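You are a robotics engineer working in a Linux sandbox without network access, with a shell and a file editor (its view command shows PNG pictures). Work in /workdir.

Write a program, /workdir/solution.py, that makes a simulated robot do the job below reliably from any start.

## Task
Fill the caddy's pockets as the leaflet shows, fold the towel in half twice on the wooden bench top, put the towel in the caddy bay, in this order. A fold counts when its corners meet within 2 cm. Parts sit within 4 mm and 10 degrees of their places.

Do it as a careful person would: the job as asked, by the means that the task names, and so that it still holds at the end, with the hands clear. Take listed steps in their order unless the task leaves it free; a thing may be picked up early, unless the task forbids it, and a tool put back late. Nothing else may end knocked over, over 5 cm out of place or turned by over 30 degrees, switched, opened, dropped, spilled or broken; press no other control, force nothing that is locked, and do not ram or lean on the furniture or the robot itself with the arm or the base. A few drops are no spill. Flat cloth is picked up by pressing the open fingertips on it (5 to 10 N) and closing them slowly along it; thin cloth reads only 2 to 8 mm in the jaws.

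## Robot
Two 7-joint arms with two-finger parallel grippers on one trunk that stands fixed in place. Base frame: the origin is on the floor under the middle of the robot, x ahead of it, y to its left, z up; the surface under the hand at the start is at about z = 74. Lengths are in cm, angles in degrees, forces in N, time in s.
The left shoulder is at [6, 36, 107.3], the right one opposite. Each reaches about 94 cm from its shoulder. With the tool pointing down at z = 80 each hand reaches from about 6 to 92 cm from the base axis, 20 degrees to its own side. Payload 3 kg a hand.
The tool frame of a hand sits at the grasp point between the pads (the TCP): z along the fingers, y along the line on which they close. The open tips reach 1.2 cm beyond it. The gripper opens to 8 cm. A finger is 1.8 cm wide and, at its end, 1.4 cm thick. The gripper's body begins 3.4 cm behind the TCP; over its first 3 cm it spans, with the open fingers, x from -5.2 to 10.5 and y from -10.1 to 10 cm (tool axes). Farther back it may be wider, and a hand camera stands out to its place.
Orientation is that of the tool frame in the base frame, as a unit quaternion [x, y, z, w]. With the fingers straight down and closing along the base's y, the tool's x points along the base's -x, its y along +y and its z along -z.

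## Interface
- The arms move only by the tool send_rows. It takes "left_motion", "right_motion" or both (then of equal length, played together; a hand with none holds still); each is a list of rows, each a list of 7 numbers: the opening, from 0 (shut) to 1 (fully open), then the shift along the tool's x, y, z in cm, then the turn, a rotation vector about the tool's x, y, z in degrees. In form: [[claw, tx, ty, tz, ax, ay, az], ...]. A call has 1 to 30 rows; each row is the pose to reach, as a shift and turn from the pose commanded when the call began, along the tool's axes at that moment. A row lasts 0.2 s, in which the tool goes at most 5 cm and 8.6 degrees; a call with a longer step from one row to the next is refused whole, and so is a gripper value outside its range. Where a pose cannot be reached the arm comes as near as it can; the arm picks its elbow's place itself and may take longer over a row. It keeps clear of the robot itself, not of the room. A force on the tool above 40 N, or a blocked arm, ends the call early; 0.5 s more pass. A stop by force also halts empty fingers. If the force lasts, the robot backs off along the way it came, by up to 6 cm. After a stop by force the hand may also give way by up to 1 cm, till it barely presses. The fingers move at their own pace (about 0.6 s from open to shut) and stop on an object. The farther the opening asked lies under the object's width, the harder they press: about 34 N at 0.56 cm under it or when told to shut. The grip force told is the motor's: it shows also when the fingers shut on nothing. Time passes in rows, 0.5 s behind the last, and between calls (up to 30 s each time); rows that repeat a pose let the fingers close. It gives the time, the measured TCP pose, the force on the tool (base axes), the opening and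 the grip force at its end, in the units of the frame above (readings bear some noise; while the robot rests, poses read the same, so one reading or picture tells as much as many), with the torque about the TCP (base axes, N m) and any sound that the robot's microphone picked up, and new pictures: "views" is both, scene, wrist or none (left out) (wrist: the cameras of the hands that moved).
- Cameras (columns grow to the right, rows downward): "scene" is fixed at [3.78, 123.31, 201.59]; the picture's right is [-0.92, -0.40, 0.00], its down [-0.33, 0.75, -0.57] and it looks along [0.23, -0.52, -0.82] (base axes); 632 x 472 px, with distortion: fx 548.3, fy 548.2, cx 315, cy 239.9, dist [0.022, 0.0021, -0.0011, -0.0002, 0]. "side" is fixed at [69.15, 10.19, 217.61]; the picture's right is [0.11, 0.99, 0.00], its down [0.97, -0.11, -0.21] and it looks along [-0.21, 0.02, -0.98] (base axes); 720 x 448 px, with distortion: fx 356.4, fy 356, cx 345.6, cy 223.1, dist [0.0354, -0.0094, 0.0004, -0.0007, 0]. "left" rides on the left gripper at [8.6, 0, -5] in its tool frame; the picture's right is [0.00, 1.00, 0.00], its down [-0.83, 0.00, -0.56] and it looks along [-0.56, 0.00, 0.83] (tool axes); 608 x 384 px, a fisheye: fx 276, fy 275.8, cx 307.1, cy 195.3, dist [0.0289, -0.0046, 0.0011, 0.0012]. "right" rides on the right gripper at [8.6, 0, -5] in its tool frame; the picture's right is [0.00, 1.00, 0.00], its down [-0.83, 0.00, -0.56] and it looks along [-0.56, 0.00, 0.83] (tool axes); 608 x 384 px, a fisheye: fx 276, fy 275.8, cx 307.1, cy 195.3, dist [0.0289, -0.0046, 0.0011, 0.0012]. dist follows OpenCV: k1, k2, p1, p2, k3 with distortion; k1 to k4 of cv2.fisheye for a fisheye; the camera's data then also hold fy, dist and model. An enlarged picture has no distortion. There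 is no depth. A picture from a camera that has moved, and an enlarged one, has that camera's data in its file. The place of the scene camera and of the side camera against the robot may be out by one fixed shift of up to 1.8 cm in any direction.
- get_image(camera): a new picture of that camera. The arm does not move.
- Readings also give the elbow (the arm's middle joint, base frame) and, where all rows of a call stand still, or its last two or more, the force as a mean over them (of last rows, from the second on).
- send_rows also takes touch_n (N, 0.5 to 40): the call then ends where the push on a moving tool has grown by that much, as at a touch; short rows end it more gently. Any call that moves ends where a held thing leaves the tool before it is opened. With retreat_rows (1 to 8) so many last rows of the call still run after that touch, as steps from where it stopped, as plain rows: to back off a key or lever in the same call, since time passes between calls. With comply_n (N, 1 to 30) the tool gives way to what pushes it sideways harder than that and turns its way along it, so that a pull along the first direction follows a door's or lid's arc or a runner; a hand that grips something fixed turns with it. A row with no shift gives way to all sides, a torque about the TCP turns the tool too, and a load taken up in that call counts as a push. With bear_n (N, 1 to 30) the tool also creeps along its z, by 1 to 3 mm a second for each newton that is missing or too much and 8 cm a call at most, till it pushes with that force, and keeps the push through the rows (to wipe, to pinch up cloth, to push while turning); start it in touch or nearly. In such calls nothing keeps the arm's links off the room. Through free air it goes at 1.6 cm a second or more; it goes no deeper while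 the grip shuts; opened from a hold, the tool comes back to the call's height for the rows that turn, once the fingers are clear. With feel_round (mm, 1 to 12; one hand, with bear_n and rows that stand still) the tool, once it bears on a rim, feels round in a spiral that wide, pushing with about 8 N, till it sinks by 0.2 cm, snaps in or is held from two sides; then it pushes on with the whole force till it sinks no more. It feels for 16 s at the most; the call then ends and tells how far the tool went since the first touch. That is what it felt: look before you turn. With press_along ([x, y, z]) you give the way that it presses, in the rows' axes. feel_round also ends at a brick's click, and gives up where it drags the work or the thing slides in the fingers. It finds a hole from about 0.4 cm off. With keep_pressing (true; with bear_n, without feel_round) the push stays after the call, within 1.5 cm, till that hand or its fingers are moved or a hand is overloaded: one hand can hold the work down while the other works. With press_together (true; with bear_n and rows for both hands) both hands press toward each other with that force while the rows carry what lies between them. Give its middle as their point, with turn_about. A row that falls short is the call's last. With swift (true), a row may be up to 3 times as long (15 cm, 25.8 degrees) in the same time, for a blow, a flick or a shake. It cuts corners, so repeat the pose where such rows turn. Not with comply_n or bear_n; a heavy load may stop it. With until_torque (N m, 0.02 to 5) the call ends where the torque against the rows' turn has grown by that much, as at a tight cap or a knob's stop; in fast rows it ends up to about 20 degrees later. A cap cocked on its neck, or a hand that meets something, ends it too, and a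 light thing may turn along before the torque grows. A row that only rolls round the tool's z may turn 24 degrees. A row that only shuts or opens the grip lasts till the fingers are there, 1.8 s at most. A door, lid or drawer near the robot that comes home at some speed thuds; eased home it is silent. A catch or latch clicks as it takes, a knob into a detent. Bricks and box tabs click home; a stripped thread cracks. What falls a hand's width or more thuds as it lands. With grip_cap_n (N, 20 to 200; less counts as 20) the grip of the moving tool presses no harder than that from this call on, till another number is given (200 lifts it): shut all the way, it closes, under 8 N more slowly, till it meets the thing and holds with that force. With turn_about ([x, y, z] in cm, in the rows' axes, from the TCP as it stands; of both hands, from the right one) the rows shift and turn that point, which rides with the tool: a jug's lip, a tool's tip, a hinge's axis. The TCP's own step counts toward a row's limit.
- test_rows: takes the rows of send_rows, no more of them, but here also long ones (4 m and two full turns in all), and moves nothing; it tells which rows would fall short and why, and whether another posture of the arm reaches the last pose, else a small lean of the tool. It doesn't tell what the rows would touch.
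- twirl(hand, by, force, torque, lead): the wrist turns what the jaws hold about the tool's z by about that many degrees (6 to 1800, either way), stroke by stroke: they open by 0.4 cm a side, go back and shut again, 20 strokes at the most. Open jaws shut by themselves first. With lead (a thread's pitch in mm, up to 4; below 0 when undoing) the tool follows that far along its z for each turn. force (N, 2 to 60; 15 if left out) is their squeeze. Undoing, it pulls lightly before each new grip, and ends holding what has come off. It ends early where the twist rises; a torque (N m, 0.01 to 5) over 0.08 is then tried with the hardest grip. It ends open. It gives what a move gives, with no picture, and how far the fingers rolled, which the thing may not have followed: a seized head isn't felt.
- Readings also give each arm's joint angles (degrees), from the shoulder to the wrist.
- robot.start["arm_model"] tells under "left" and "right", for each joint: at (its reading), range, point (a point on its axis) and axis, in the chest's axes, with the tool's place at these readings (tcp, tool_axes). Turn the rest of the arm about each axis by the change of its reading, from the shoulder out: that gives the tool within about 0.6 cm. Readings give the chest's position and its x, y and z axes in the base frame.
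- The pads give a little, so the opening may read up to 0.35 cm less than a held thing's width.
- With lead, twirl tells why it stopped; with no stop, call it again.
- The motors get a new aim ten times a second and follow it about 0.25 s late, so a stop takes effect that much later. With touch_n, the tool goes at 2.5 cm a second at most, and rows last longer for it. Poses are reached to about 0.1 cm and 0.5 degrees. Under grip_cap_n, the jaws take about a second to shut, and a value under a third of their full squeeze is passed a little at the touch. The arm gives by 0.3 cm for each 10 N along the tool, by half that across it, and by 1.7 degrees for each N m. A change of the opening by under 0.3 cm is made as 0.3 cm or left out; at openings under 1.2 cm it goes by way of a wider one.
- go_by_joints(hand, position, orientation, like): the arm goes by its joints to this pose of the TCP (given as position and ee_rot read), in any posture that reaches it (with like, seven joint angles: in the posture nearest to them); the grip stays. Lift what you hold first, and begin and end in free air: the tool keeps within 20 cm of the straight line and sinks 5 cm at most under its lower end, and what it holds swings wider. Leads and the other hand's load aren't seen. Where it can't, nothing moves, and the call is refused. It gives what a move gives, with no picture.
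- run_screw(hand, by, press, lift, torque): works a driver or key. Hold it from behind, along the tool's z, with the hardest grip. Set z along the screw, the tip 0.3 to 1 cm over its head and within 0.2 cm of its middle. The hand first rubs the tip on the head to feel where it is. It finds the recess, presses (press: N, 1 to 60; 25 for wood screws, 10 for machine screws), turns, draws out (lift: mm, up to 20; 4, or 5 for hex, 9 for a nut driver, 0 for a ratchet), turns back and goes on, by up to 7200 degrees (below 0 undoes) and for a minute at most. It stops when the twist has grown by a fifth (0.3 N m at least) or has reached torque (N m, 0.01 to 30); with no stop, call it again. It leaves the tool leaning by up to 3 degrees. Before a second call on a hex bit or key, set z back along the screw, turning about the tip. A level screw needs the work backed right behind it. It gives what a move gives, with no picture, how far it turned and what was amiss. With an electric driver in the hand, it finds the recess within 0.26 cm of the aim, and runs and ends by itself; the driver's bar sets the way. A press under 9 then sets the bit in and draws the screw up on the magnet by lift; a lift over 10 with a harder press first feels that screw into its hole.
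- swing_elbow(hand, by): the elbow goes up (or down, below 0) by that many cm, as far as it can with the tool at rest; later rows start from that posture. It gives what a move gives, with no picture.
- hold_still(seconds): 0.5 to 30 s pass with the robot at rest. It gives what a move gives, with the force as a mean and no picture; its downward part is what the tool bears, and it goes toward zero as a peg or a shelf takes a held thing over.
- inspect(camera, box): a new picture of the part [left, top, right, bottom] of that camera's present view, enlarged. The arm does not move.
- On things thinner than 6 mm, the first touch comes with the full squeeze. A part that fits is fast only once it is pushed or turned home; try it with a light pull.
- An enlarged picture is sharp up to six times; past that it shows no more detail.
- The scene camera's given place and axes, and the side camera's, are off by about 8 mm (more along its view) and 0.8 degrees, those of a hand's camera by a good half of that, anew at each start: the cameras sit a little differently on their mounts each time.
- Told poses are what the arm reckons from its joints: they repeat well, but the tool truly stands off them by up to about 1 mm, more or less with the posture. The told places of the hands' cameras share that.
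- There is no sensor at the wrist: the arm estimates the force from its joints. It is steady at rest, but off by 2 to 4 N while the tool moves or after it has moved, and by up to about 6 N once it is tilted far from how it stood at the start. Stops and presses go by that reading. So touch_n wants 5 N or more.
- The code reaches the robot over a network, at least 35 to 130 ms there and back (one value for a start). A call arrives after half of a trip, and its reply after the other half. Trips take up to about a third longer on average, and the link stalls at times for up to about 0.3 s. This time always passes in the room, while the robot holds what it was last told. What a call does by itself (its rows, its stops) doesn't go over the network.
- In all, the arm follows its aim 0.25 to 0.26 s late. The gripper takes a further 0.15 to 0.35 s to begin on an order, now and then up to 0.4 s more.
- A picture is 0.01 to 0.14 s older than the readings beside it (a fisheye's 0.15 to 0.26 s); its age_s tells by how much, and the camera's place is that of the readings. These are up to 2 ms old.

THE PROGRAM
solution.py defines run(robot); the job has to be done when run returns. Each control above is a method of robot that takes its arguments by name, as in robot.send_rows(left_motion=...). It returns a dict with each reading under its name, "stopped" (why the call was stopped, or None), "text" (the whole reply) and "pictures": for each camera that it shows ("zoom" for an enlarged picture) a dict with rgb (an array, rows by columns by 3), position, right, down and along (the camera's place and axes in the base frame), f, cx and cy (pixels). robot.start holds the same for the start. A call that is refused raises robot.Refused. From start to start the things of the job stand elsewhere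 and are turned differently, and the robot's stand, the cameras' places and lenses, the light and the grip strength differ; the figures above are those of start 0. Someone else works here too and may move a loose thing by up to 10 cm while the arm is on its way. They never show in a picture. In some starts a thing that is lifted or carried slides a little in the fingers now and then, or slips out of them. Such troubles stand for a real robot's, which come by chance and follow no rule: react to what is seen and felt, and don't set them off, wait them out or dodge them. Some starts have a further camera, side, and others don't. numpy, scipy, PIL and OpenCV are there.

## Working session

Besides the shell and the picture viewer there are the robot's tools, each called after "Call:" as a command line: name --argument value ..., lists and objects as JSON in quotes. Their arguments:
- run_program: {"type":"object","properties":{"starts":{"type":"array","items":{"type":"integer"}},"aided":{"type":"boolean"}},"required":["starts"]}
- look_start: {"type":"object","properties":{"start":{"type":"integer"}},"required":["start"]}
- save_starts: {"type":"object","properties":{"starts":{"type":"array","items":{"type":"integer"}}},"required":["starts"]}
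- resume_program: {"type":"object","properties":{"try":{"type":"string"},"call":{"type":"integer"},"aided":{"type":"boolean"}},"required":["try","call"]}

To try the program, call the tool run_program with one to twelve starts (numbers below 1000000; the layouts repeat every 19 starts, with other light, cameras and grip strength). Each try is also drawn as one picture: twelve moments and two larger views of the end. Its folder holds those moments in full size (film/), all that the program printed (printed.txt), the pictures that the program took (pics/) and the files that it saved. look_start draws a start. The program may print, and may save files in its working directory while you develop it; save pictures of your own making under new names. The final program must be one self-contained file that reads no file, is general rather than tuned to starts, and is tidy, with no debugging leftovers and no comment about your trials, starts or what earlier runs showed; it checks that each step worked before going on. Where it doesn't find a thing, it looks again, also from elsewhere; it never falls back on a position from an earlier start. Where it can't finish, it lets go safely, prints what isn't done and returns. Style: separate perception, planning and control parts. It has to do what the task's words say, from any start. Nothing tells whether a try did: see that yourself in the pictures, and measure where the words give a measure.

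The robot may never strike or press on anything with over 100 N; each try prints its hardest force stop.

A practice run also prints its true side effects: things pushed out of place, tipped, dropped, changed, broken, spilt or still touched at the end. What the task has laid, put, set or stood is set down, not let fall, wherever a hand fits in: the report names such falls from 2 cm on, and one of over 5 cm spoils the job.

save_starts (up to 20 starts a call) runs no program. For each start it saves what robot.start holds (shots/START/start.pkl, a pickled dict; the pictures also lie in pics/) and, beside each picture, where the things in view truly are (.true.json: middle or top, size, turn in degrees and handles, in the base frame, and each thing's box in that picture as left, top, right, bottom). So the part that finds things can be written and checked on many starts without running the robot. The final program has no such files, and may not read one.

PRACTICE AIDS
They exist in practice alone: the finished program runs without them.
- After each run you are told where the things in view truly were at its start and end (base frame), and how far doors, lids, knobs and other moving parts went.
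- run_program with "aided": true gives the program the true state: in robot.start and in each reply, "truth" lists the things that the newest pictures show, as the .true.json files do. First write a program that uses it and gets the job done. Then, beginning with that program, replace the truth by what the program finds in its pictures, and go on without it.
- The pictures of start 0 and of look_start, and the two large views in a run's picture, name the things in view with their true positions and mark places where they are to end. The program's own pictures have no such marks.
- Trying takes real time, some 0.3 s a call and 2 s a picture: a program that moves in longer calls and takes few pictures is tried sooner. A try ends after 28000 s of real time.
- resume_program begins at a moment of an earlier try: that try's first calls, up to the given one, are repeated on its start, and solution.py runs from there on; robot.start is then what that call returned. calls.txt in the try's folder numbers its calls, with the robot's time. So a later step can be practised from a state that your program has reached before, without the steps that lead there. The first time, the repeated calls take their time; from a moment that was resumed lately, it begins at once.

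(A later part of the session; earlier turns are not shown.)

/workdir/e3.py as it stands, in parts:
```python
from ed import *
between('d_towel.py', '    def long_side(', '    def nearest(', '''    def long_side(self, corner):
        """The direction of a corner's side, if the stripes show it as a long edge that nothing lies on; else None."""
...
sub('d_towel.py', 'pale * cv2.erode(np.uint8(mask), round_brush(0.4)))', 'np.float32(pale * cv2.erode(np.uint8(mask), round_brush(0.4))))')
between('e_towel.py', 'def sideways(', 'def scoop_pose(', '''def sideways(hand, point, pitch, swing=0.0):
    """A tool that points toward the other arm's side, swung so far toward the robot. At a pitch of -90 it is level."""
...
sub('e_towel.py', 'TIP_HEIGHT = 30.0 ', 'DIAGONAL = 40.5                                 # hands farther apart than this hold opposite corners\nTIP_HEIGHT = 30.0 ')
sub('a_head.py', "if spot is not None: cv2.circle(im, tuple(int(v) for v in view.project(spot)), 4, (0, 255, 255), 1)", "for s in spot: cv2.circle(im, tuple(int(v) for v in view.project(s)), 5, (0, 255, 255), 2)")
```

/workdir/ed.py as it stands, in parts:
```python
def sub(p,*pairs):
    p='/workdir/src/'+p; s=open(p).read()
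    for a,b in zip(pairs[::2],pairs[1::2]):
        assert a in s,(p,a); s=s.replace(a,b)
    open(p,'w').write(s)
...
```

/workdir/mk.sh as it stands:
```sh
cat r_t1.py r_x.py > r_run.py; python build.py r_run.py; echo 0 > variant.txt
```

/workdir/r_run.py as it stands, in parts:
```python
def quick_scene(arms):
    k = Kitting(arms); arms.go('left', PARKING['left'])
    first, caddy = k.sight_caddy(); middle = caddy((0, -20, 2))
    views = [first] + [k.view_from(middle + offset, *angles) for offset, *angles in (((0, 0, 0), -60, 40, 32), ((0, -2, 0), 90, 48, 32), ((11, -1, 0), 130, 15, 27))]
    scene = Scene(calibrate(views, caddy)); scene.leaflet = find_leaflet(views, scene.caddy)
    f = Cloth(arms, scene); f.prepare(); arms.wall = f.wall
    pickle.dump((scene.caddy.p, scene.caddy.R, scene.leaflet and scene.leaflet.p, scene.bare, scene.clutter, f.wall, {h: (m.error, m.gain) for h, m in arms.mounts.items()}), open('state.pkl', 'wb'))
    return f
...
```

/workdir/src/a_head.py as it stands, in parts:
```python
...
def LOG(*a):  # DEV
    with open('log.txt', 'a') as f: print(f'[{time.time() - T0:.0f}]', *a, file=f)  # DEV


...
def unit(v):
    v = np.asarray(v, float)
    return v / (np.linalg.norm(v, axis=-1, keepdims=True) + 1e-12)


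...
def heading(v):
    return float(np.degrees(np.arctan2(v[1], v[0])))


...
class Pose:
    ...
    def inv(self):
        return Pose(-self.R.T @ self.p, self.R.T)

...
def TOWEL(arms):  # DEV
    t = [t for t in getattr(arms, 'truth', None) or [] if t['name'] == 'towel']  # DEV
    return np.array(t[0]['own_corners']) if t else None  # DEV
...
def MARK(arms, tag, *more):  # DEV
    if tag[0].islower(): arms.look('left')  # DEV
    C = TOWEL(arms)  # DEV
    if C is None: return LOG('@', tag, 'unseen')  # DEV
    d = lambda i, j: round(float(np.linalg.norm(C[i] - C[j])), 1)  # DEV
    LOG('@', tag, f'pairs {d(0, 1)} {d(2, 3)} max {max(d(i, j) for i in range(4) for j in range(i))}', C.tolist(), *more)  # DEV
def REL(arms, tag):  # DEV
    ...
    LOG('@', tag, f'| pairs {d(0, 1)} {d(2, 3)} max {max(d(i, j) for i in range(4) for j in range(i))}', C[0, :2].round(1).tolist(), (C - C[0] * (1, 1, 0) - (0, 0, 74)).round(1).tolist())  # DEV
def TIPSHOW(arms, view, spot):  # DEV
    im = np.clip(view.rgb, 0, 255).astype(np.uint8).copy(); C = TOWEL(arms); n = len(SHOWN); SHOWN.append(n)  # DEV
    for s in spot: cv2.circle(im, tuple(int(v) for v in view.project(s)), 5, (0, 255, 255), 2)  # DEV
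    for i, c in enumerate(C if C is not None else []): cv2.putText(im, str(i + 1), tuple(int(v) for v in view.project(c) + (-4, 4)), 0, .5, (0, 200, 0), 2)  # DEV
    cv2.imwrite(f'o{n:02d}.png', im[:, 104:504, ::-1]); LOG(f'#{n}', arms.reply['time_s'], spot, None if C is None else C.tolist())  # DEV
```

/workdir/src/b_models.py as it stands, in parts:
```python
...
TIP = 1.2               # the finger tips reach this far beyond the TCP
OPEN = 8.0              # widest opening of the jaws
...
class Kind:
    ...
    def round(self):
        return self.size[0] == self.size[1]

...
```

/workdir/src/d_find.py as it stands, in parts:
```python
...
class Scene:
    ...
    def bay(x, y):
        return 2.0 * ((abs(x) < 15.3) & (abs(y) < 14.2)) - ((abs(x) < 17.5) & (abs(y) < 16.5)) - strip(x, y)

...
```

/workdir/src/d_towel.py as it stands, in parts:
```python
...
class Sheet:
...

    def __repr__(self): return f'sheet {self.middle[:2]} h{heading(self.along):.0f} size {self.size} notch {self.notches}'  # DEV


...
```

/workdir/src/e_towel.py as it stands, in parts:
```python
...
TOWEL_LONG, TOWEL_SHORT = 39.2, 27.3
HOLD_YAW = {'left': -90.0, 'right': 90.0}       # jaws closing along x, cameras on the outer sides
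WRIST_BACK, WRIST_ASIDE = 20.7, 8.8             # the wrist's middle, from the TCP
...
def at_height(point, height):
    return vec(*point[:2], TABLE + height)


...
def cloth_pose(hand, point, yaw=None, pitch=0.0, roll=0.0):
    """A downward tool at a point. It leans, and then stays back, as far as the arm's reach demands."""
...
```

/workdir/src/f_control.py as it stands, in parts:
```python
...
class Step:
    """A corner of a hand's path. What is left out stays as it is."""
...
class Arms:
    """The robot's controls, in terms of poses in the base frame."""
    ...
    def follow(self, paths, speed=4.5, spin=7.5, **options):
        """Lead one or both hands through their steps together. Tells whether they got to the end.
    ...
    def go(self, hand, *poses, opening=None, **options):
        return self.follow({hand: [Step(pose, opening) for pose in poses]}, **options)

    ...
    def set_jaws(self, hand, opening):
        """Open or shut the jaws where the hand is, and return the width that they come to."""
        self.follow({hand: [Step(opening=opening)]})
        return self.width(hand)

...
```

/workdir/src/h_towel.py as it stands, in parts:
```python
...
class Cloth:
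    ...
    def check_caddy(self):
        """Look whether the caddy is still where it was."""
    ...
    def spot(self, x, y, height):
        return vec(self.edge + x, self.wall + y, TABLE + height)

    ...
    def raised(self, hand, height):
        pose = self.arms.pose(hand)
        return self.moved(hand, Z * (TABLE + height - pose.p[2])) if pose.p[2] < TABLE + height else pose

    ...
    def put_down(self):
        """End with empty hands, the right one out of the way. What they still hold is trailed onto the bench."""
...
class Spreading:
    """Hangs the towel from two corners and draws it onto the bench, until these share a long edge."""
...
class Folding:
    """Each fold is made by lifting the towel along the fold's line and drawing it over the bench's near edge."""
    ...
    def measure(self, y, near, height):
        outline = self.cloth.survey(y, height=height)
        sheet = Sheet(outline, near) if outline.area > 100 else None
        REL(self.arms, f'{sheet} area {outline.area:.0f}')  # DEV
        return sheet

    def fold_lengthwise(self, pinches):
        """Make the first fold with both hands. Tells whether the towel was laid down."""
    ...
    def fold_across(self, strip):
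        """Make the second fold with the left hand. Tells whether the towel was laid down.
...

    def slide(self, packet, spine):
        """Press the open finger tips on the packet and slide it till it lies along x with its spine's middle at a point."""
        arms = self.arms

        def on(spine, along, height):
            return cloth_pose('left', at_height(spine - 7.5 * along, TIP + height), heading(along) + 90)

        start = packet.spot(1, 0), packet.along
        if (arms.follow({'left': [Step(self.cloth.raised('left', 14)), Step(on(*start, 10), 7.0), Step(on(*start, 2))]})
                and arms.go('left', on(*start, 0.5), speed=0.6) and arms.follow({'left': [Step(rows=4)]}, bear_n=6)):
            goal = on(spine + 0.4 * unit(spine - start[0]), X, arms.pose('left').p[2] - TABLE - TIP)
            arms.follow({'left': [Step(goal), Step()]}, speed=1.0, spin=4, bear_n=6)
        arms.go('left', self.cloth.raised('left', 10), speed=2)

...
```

View /workdir/v/m.png

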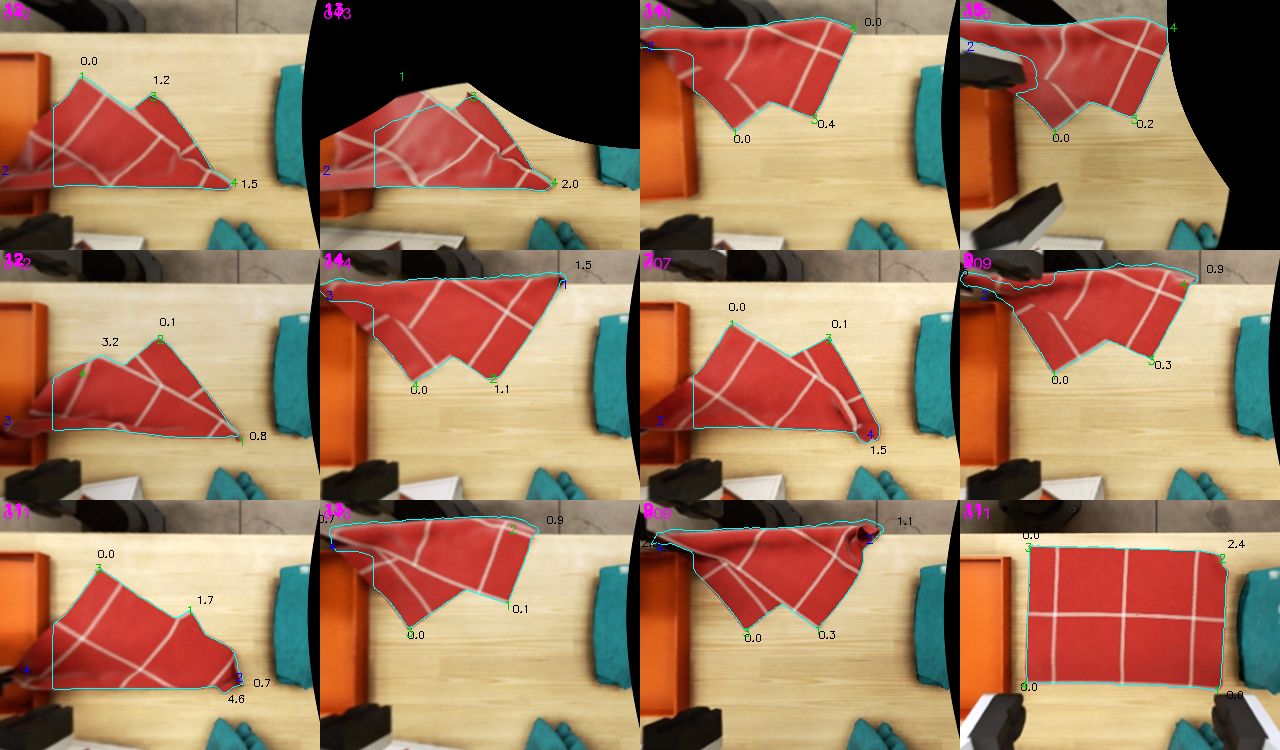

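```bash
cd /workdir && sed -i 's/^BACK_AGAIN = .*/BACK_AGAIN = ((27, 32, 0), (27, 25, 0), (19, 13, 0), (7, 2.5, 0))/' src/h_towel.py && sed -n '/^def run/,$p' runs/094_start73/solution.py | tail -48; for d in runs/094_start*; do echo $d; grep '@' $d/log.txt | sed -E 's/^\[[0-9]+\] @ //; s/ +/ /g; s/, /,/g' | cut -c1-220; done
```

```text
def run(robot):
    arms = Arms(robot); cloth = quick_scene(arms); cloth.cap = 640
    s, f = Spreading(cloth), Folding(cloth)
    n = int(os.getcwd().split('start')[-1])
    try:
        for cycle in range(4):
            cloth.cap = 640; f.taut = (n + cycle) % 3 > 0
            pinches = s.run(); LOG('SPREAD', arms.reply['time_s'], 'taut', f.taut); cloth.cap = 1e9
            ok = f.fold_lengthwise(pinches); cloth.put_down()
            strip = f.measure(22, Y, 0.15)
            if not (ok and strip and strip.size[1] < 17): continue
            for _ in range(3):
                ok = f.fold_across(strip); cloth.put_down()
                packet = f.measure(30 if ok else 22, X if ok else Y, 0.5 if ok else 0.15)
                if ok: break
                strip = packet
            if not (ok and packet and packet.size[1] < 16 and packet.size[0] < 22): continue
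            closeups(cloth, f'p{cycle}', packet.spot(-1, -1), [(-60, 10, 22), (-160, 50, 26), (-100, 55, 26)])
            cloth.check_caddy()
            ok = f.stow(packet); cloth.put_down()
            f.measure(-10, X, 1.1)
            cloth.check_caddy(); LOG('CYCLE END', arms.reply['time_s'])
            if arms.reply['time_s'] > 520: break
    except Stuck as e: LOG('STUCK', e)
    except Exception: LOG(__import__('traceback').format_exc())
runs/094_start57
runs/094_start58
runs/094_start63
sheet [43.03 45.3 ] h90 size [39.03 14.13] notch [0.91 0.1 0.74 0.19] area 541 | pairs 0.6 0.8 max 39.7 [37.1,25.7] [[0.0,0.0,0.1],[-0.5,-0.3,0.3],[-0.6,39.4,0.3],[0.1,39.0,0.1]]
sheet [45.35 55.86] h1 size [19.88 13.75] notch [0.26 0.23 0.36 0.83] area 271 | pairs 0.5 1.0 max 1.0 [35.4,61.9] [[0.0,0.0,0.6],[-0.3,0.4,0.8],[0.3,0.6,0.1],[-0.2,-0.2,0.5]]
sheet [37.56 57.87] h-0 size [19.67 13.81] notch [0.15 0.55 0.3 0.54] area 269 | pairs 0.6 1.3 max 1.5 [28.2,64.0] [[0.0,0.0,-0.6],[-0.3,0.4,-0.3],[0.8,0.7,-1.2],[-0.1,-0.2,-0.8]]
sheet [38.21 57.37] h-0 size [20.31 13.97] notch [0.39 0.28 0.68 0.59] area 282 | pairs 0.6 1.1 max 1.1 [28.8,63.5] [[0.0,0.0,0.4],[-0.3,0.5,0.6],[0.4,0.7,-0.2],[-0.2,-0.1,0.3]]
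sheet [49.2 13.79] h0 size [19.64 13.9 ] notch [0.31 0.22 0.33 0.48] area 273 | pairs 0.3 1.1 max 1.3 [58.9,7.4] [[0.0,0.0,1.4],[0.1,-0.2,1.6],[-0.6,-0.9,0.7],[-0.1,-0.1,1.3]]
runs/094_start64
sheet [42.97 45.02] h90 size [39.6 13.88] notch [1.21 0.21 0.79 0.09] area 540 | pairs 0.4 1.0 max 38.9 [36.7,64.7] [[0.0,0.0,0.3],[-0.2,-0.3,0.4],[0.6,-38.9,2.1],[0.4,-38.6,1.2]]
sheet [45.63 55.23] h3 size [19.93 13.62] notch [0.48 0.23 0.45 0.57] area 271 | pairs 0.6 0.7 max 2.2 [35.8,61.3] [[0.0,0.0,0.3],[0.4,0.5,0.2],[0.0,-0.3,2.2],[0.1,-0.3,1.5]]
sheet [37.19 57.7 ] h-1 size [20.17 14.22] notch [0.15 1.12 0.57 0.66] area 279 | pairs 0.5 0.7 max 2.0 [28.3,64.2] [[0.0,0.0,-0.9],[0.4,0.3,-0.8],[-0.5,0.0,1.0],[-0.5,-0.4,0.4]]
sheet [38.02 57.41] h-0 size [20.37 14.02] notch [0.32 0.47 0.45 0.68] area 284 | pairs 0.6 0.8 max 2.3 [28.8,63.9] [[0.0,0.0,-0.1],[0.5,0.4,-0.1],[0.0,-0.3,2.0],[-0.1,-0.4,1.2]]
sheet [48.8 13.3] h0 size [19.6 13.8] notch [0.36 0.35 0.09 0.43] area 276 | pairs 0.6 0.7 max 2.5 [58.2,6.4] [[0.0,0.0,1.1],[-0.4,-0.3,0.8],[-0.1,1.1,2.8],[0.1,0.9,2.2]]
runs/094_start65
runs/094_start66
runs/094_start69
sheet [42.79 45.29] h91 size [39.19 14.08] notch [1.3 1. 0.77 0.32] area 533 | pairs 1.0 0.4 max 39.6 [37.2,25.4] [[0.0,0.0,0.1],[0.5,0.8,0.3],[-1.0,39.6,0.2],[-0.7,39.3,0.1]]
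sheet [45.26 56.16] h4 size [19.86 13.54] notch [0.57 0.52 0.41 0.53] area 269 | pairs 1.0 1.0 max 1.0 [34.8,61.9] [[0.0,0.0,0.6],[1.0,-0.2,0.8],[0.8,0.3,0.5],[0.3,-0.6,0.4]]
sheet [37.59 57.7 ] h0 size [20.02 13.8 ] notch [0.95 1.16 0.45 0.63] area 275 | pairs 1.3 1.0 max 1.3 [28.1,64.2] [[0.0,0.0,-0.6],[0.7,-0.3,0.5],[0.6,0.2,-0.4],[0.1,-0.7,-0.6]]
sheet [49.62 13.84] h-1 size [20.12 13.71] notch [0.56 0.37 0.84 0.63] area 272 | pairs 1.5 1.3 max 1.5 [59.5,7.1] [[0.0,0.0,1.4],[-1.5,0.3,1.5],[-1.2,-0.4,1.2],[-0.1,0.3,1.2]]
runs/094_start70
sheet [43.11 45.91] h90 size [39.37 13.77] notch [0.86 0.27 0.77 0.13] area 531 | pairs 0.1 0.8 max 39.4 [36.6,26.2] [[0.0,0.0,0.2],[0.0,-0.1,0.1],[0.5,39.3,0.1],[0.0,38.7,0.1]]
sheet [45.84 55.81] h5 size [19.81 13.84] notch [0.56 0.29 0.72 0.56] area 273 | pairs 1.1 0.7 max 1.1 [35.9,61.9] [[0.0,0.0,0.8],[-0.5,-1.0,0.8],[-0.1,-1.0,0.6],[0.0,-0.5,0.1]]
sheet [37.64 57.49] h-2 size [19.7 14.09] notch [0.8 0.39 0.4 0.79] area 272 | pairs 1.2 0.8 max 1.2 [28.4,64.7] [[0.0,0.0,-0.1],[-0.6,-1.0,-0.3],[-0.1,-1.0,-0.3],[0.3,-0.6,-0.8]]
sheet [49.37 14.07] h-1 size [19.63 13.84] notch [0.37 0.24 0.58 0.68] area 273 | pairs 1.1 1.0 max 1.4 [58.7,6.9] [[0.0,0.0,1.3],[0.7,0.9,1.4],[0.4,0.7,1.3],[-0.1,0.0,0.7]]
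runs/094_start71
sheet [48.12 33.27] h93 size [38.81 21.93] notch [0.88 1.61 0.27 0.45] area 832 | pairs 14.7 18.4 max 41.8 [52.9,14.4] [[0.0,0.0,0.5],[-14.7,-1.0,0.2],[-16.9,37.9,0.1],[1.5,37.5,0.3]]
sheet [46.09 33.24] h94 size [38.81 22.06] notch [0.96 1.83 0.25 0.61] area 830 | pairs 14.9 18.7 max 41.5 [50.9,14.3] [[0.0,0.0,0.4],[-14.9,-0.7,0.2],[-17.5,37.6,0.1],[1.2,37.6,0.3]]
sheet [43.55 36.4 ] h89 size [39.22 13.66] notch [0.95 0.15 0.72 0.15] area 531 | pairs 0.6 0.6 max 38.9 [37.3,16.8] [[0.0,0.0,0.1],[-0.5,0.3,0.1],[0.0,38.9,0.4],[0.4,38.5,0.1]]
sheet [45.85 45.7 ] h2 size [19.7 13.46] notch [0.69 0.43 0.39 0.51] area 265 | pairs 0.5 1.4 max 1.4 [35.7,51.5] [[0.0,0.0,0.8],[0.3,0.4,0.7],[0.6,0.4,0.5],[0.1,-0.8,0.9]]
sheet [37.47 47.9 ] h1 size [19.94 13.62] notch [0.59 0.39 0.45 0.7 ] area 269 | pairs 0.8 1.6 max 1.6 [27.7,53.7] [[0.0,0.0,-0.8],[0.1,0.6,-0.3],[0.7,0.7,-0.8],[-0.1,-0.7,-0.5]]
sheet [49.78 4.05] h2 size [19.79 13.61] notch [0.66 0.09 0.73 0.99] area 266 | pairs 0.6 2.1 max 2.1 [59.8,-1.6] [[0.0,0.0,1.3],[-0.3,-0.5,1.4],[-0.9,-1.1,1.3],[0.0,0.8,1.6]]
runs/094_start73
sheet [43.07 45.65] h90 size [39.16 13.66] notch [0.7 0.08 0.45 0.09] area 530 | pairs 0.8 1.5 max 39.5 [36.6,25.9] [[0.0,0.0,0.1],[-0.1,0.2,0.9],[0.1,39.5,1.7],[0.9,38.4,1.1]]
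sheet [45.05 55.38] h2 size [19.71 13.59] notch [0.42 0.18 0.33 0.5 ] area 269 | pairs 0.7 1.2 max 1.7 [35.1,61.7] [[0.0,0.0,1.0],[0.2,0.0,1.7],[0.6,0.4,0.1],[0.1,-0.7,0.1]]
sheet [37.54 57.71] h1 size [19.89 14.16] notch [0.14 0.75 0.76 0.6 ] area 274 | pairs 1.3 1.3 max 2.4 [28.0,64.1] [[0.0,0.0,-0.7],[-0.2,0.0,0.6],[1.0,0.4,-1.1],[0.9,-0.9,-1.3]]
sheet [50.16 13.77] h-3 size [19.85 13.92] notch [0.49 0.33 0.59 0.55] area 273 | pairs 0.7 1.5 max 1.7 [60.1,7.0] [[0.0,0.0,1.6],[-0.5,-0.1,2.1],[-1.1,-0.8,0.7],[-0.2,0.4,0.7]]
sheet [43.24 44.9 ] h90 size [39.8 13.84] notch [1.97 1.37 0.75 0.33] area 531 | pairs 2.8 2.6 max 40.3 [39.5,24.9] [[0.0,0.0,0.1],[-1.9,1.8,1.2],[-2.5,40.2,0.1],[-1.9,38.0,1.4]]
sheet [45.43 54.96] h6 size [19.87 13.62] notch [0.63 0.31 0.77 0.78] area 270 | pairs 0.2 0.8 max 1.3 [35.2,60.4] [[0.0,0.0,1.2],[0.2,0.0,1.1],[0.0,0.2,0.7],[0.5,0.5,0.1]]
sheet [37.59 57.7 ] h0 size [19.72 13.8 ] notch [0.22 0.92 0.7 0.75] area 272 | pairs 0.2 1.7 max 2.2 [28.2,64.4] [[0.0,0.0,0.3],[0.0,-0.1,0.1],[0.0,0.1,-0.5],[1.4,0.0,-1.4]]
sheet [49.55 13.79] h-1 size [19.81 13.97] notch [0.5 0.25 0.53 0.86] area 273 | pairs 0.3 1.4 max 1.9 [59.2,7.6] [[0.0,0.0,1.7],[-0.2,-0.2,1.7],[0.1,-0.4,1.1],[-1.0,-1.2,0.7]]
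runs/094_start74
runs/094_start75
sheet [42.62 45.18] h90 size [39.63 14.15] notch [1.26 0.14 0.66 0.48] area 544 | pairs 1.4 0.8 max 39.9 [36.7,25.2] [[0.0,0.0,0.1],[-0.5,1.2,0.6],[-0.5,39.9,0.8],[0.0,39.3,0.5]]
sheet [46.03 55.88] h4 size [20.05 13.78] notch [0.53 0.43 0.64 0.6 ] area 276 | pairs 1.4 1.0 max 1.7 [35.6,62.0] [[0.0,0.0,0.1],[0.9,0.2,1.1],[0.7,-0.2,0.1],[0.3,-1.1,0.1]]
sheet [37.67 57.43] h-1 size [19.85 14.3 ] notch [0.72 0.55 0.51 0.94] area 279 | pairs 1.8 1.2 max 1.9 [28.7,64.0] [[0.0,0.0,-1.5],[-0.2,0.4,0.2],[0.7,0.0,-1.4],[-0.1,-0.9,-1.2]]
sheet [49.4 13.5] h0 size [19.98 13.8 ] notch [0.36 0.3 0.61 0.89] area 276 | pairs 1.2 1.6 max 1.6 [59.3,7.2] [[0.0,0.0,0.7],[-0.8,0.1,1.6],[-1.0,-0.4,0.7],[-0.2,1.0,0.7]]
```

```bash
cd /workdir && python - <<'E'
from ed import *
sub('a_head.py','''def TIPSHOW(''','''ORDER = [0, 1, 2, 3]  # DEV
def NAME(arms):  # DEV
    C = TOWEL(arms)  # DEV
    if C is not None: ORDER[:] = [int(np.argmax((C - C.mean(0))[:, :2] @ d)) for d in ((-1, 1), (1, 1), (1, -1), (-1, -1))]; LOG('@ flat', C[ORDER].tolist())  # DEV
def TIPSHOW(''',
'''    if C is None: return LOG('@', tag, 'unseen')  # DEV
    d = lambda i, j: round(float(np.linalg.norm(C[i] - C[j])), 1)  # DEV
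    LOG('@', tag, f'| pairs''','''    if C is None: return LOG('@', tag, 'unseen')  # DEV
    C = C[ORDER]; d = lambda i, j: round(float(np.linalg.norm(C[i] - C[j])), 1)  # DEV
    LOG('@', tag, f'| pairs''')
sub('d_towel.py','''    def __repr__(self): return f'sheet''','''    def is_like(self, size, slack, notch):
        """Is it a rectangle of a size, with corners that lack no more than a notch?"""
        return abs(self.size - size).max() < slack and self.notches.max() < notch

    def __repr__(self): return f'sheet''')
sub('e_towel.py','''HOLD_YAW =''','''STRIP, PACKET = (39.3, 13.7), (19.8, 13.7)      # the towel's size when folded once and twice
HOLD_YAW =''')
sub('h_towel.py','''    def slide(self, packet, spine):''','''    def pat(self, packet):
        """Brush the packet's open corner outward and press it flat."""
        arms, cloth, outward = self.arms, self.cloth, -unit(packet.along + packet.across)

        def at(inside, height):
            return cloth_pose('left', at_height(packet.spot(-1, -1) - inside * outward, TIP + height), heading(outward) - 180)

        arms.go('left', cloth.raised('left', 12), at(4, 10), at(4, 3), opening=0.0)
        if arms.go('left', at(3.5, 1.5), at(1.6, 1.2), speed=0.6):
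            arms.follow({'left': [Step(rows=8)]}, bear_n=5)
        arms.go('left', cloth.raised('left', 8), speed=2)
        arms.set_jaws('left', OPEN)

    def slide(self, packet, spine):''')
s=open('src/h_towel.py').read()
s+='''

class TowelWork:
    """Folds the towel and lays it in the bay. What turns out untidy is spread out and done again, with less strictness."""

    def __init__(self, cloth):
        self.cloth, self.spreading, self.folding = cloth, Spreading(cloth), Folding(cloth)
        self.leniency = 1.0

    def is_neat(self, sheet, size, notch):
        return sheet is not None and sheet.is_like(size, 0.7 * self.leniency, notch * self.leniency)

    def fold_once(self):
        """Returns the strip that the first fold makes of the towel, or None."""
        for misses in range(3):
            pinches = self.spreading.run(lay_again=misses == 2)
            LOG('SPREAD', self.cloth.arms.reply['time_s']); NAME(self.cloth.arms); self.cloth.cap += 200  # DEV
            laid = self.folding.fold_lengthwise(pinches)
            self.cloth.put_down()
            if laid:
                strip = self.folding.measure(22, Y, 0.15)
                return strip if self.is_neat(strip, STRIP, 1.6) else None
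        return None

    def fold_again(self, strip):
        """Returns the packet that the second fold makes of a strip, or None."""
        for _ in range(3):
            laid = self.folding.fold_across(strip)
            self.cloth.put_down()
            if laid:
                packet = self.folding.measure(30, X, 0.5)
                if self.is_neat(packet, PACKET, 1.3):
                    self.folding.pat(packet)
                    packet = self.folding.measure(30, X, 0.5)
                return packet if self.is_neat(packet, PACKET, 1.3) else None
            strip = self.folding.measure(22, Y, 0.15)
            if not self.is_neat(strip, STRIP, 1.6):
                break
        return None

    def stow(self, packet):
        """Tells whether a packet was laid in the bay and is still neat."""
        for _ in range(3):
            self.cloth.check_caddy()
            laid = self.folding.stow(packet)
            self.cloth.put_down()
            if laid:
                self.cloth.check_caddy()
                packet = self.folding.measure(-10, X, 1.1)
                return self.is_neat(packet, PACKET, 1.4) and lies_in_bay(packet, self.cloth.scene.caddy)
            packet = self.folding.measure(30, X, 0.5)
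            if not self.is_neat(packet, PACKET, 1.4):
                break
        return False

    def run(self):
        """Tells whether the towel lies folded in the bay in the end."""
        for self.leniency in (1.0, 1.0, 1.1, 1.2, 1.4, 1.7):
            strip = self.fold_once()
            packet = strip and self.fold_again(strip)
            if packet and self.stow(packet):
                return True
            LOG('REDO')  # DEV
            self.cloth.check_caddy()
        return False
'''
open('src/h_towel.py','w').write(s)
s=open('src/e_towel.py').read()
s+='''

def lies_in_bay(sheet, caddy):
    corners = caddy.inv()(np.array([sheet.spot(*signs) for signs in itertools.product((-1, 1), repeat=2)]))
    return bool((abs(corners[:, :2] - BAY_MIDDLE) < np.add(BAY_SIZE, 0.6) / 2).all())
'''
s=s.replace('HOLD_YAW =','BAY_MIDDLE, BAY_SIZE = (0.0, 4.0), (29.8, 19.6)     # in the caddy\'s frame\nHOLD_YAW =',1)
open('src/e_towel.py','w').write(s)
E
grep -n "CADDY" src/b_models.py | head; cat > r_x.py <<'E'
def run(robot):
    arms = Arms(robot); cloth = quick_scene(arms); cloth.cap = 300
    w = TowelWork(cloth); w.folding.taut = int(os.getcwd().split('start')[-1]) % 2 > 0
    try:
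        LOG('RESULT', w.run(), arms.reply['time_s'])
    except Stuck as e: LOG('STUCK', e)
    except Exception: LOG(__import__('traceback').format_exc())
E
sh mk.sh; python -c "import solution"
```

```text
142:CADDY_FLOOR, FOAM_TOP, CADDY_RIM = 0.6, 2.6, 3.0
143:CADDY = [box(30.6, 28.4, (0.0, CADDY_RIM), 'orange'), well(0, -10, (29.8, 7.6), CADDY_RIM, FOAM_TOP, 'foam')]
144:POCKET_FLOORS = [well(*middle, size, FOAM_TOP - 0.13, CADDY_FLOOR, 'orange') for _, middle, size in POCKETS]
145:CADDY_BODY = [box(30.6, 28.4, (0, CADDY_FLOOR)), box(30.6, (-14.2, -6.0), (0, FOAM_TOP))]
146:CADDY_BODY += [box(30.6, (y, y + 0.4), (0, CADDY_RIM)) for y in (-14.2, -6.2, 13.8)]
147:CADDY_BODY += [box((x, x + 0.4), 28.4, (0, CADDY_RIM)) for x in (-15.3, 14.9)]
2654 lines
```

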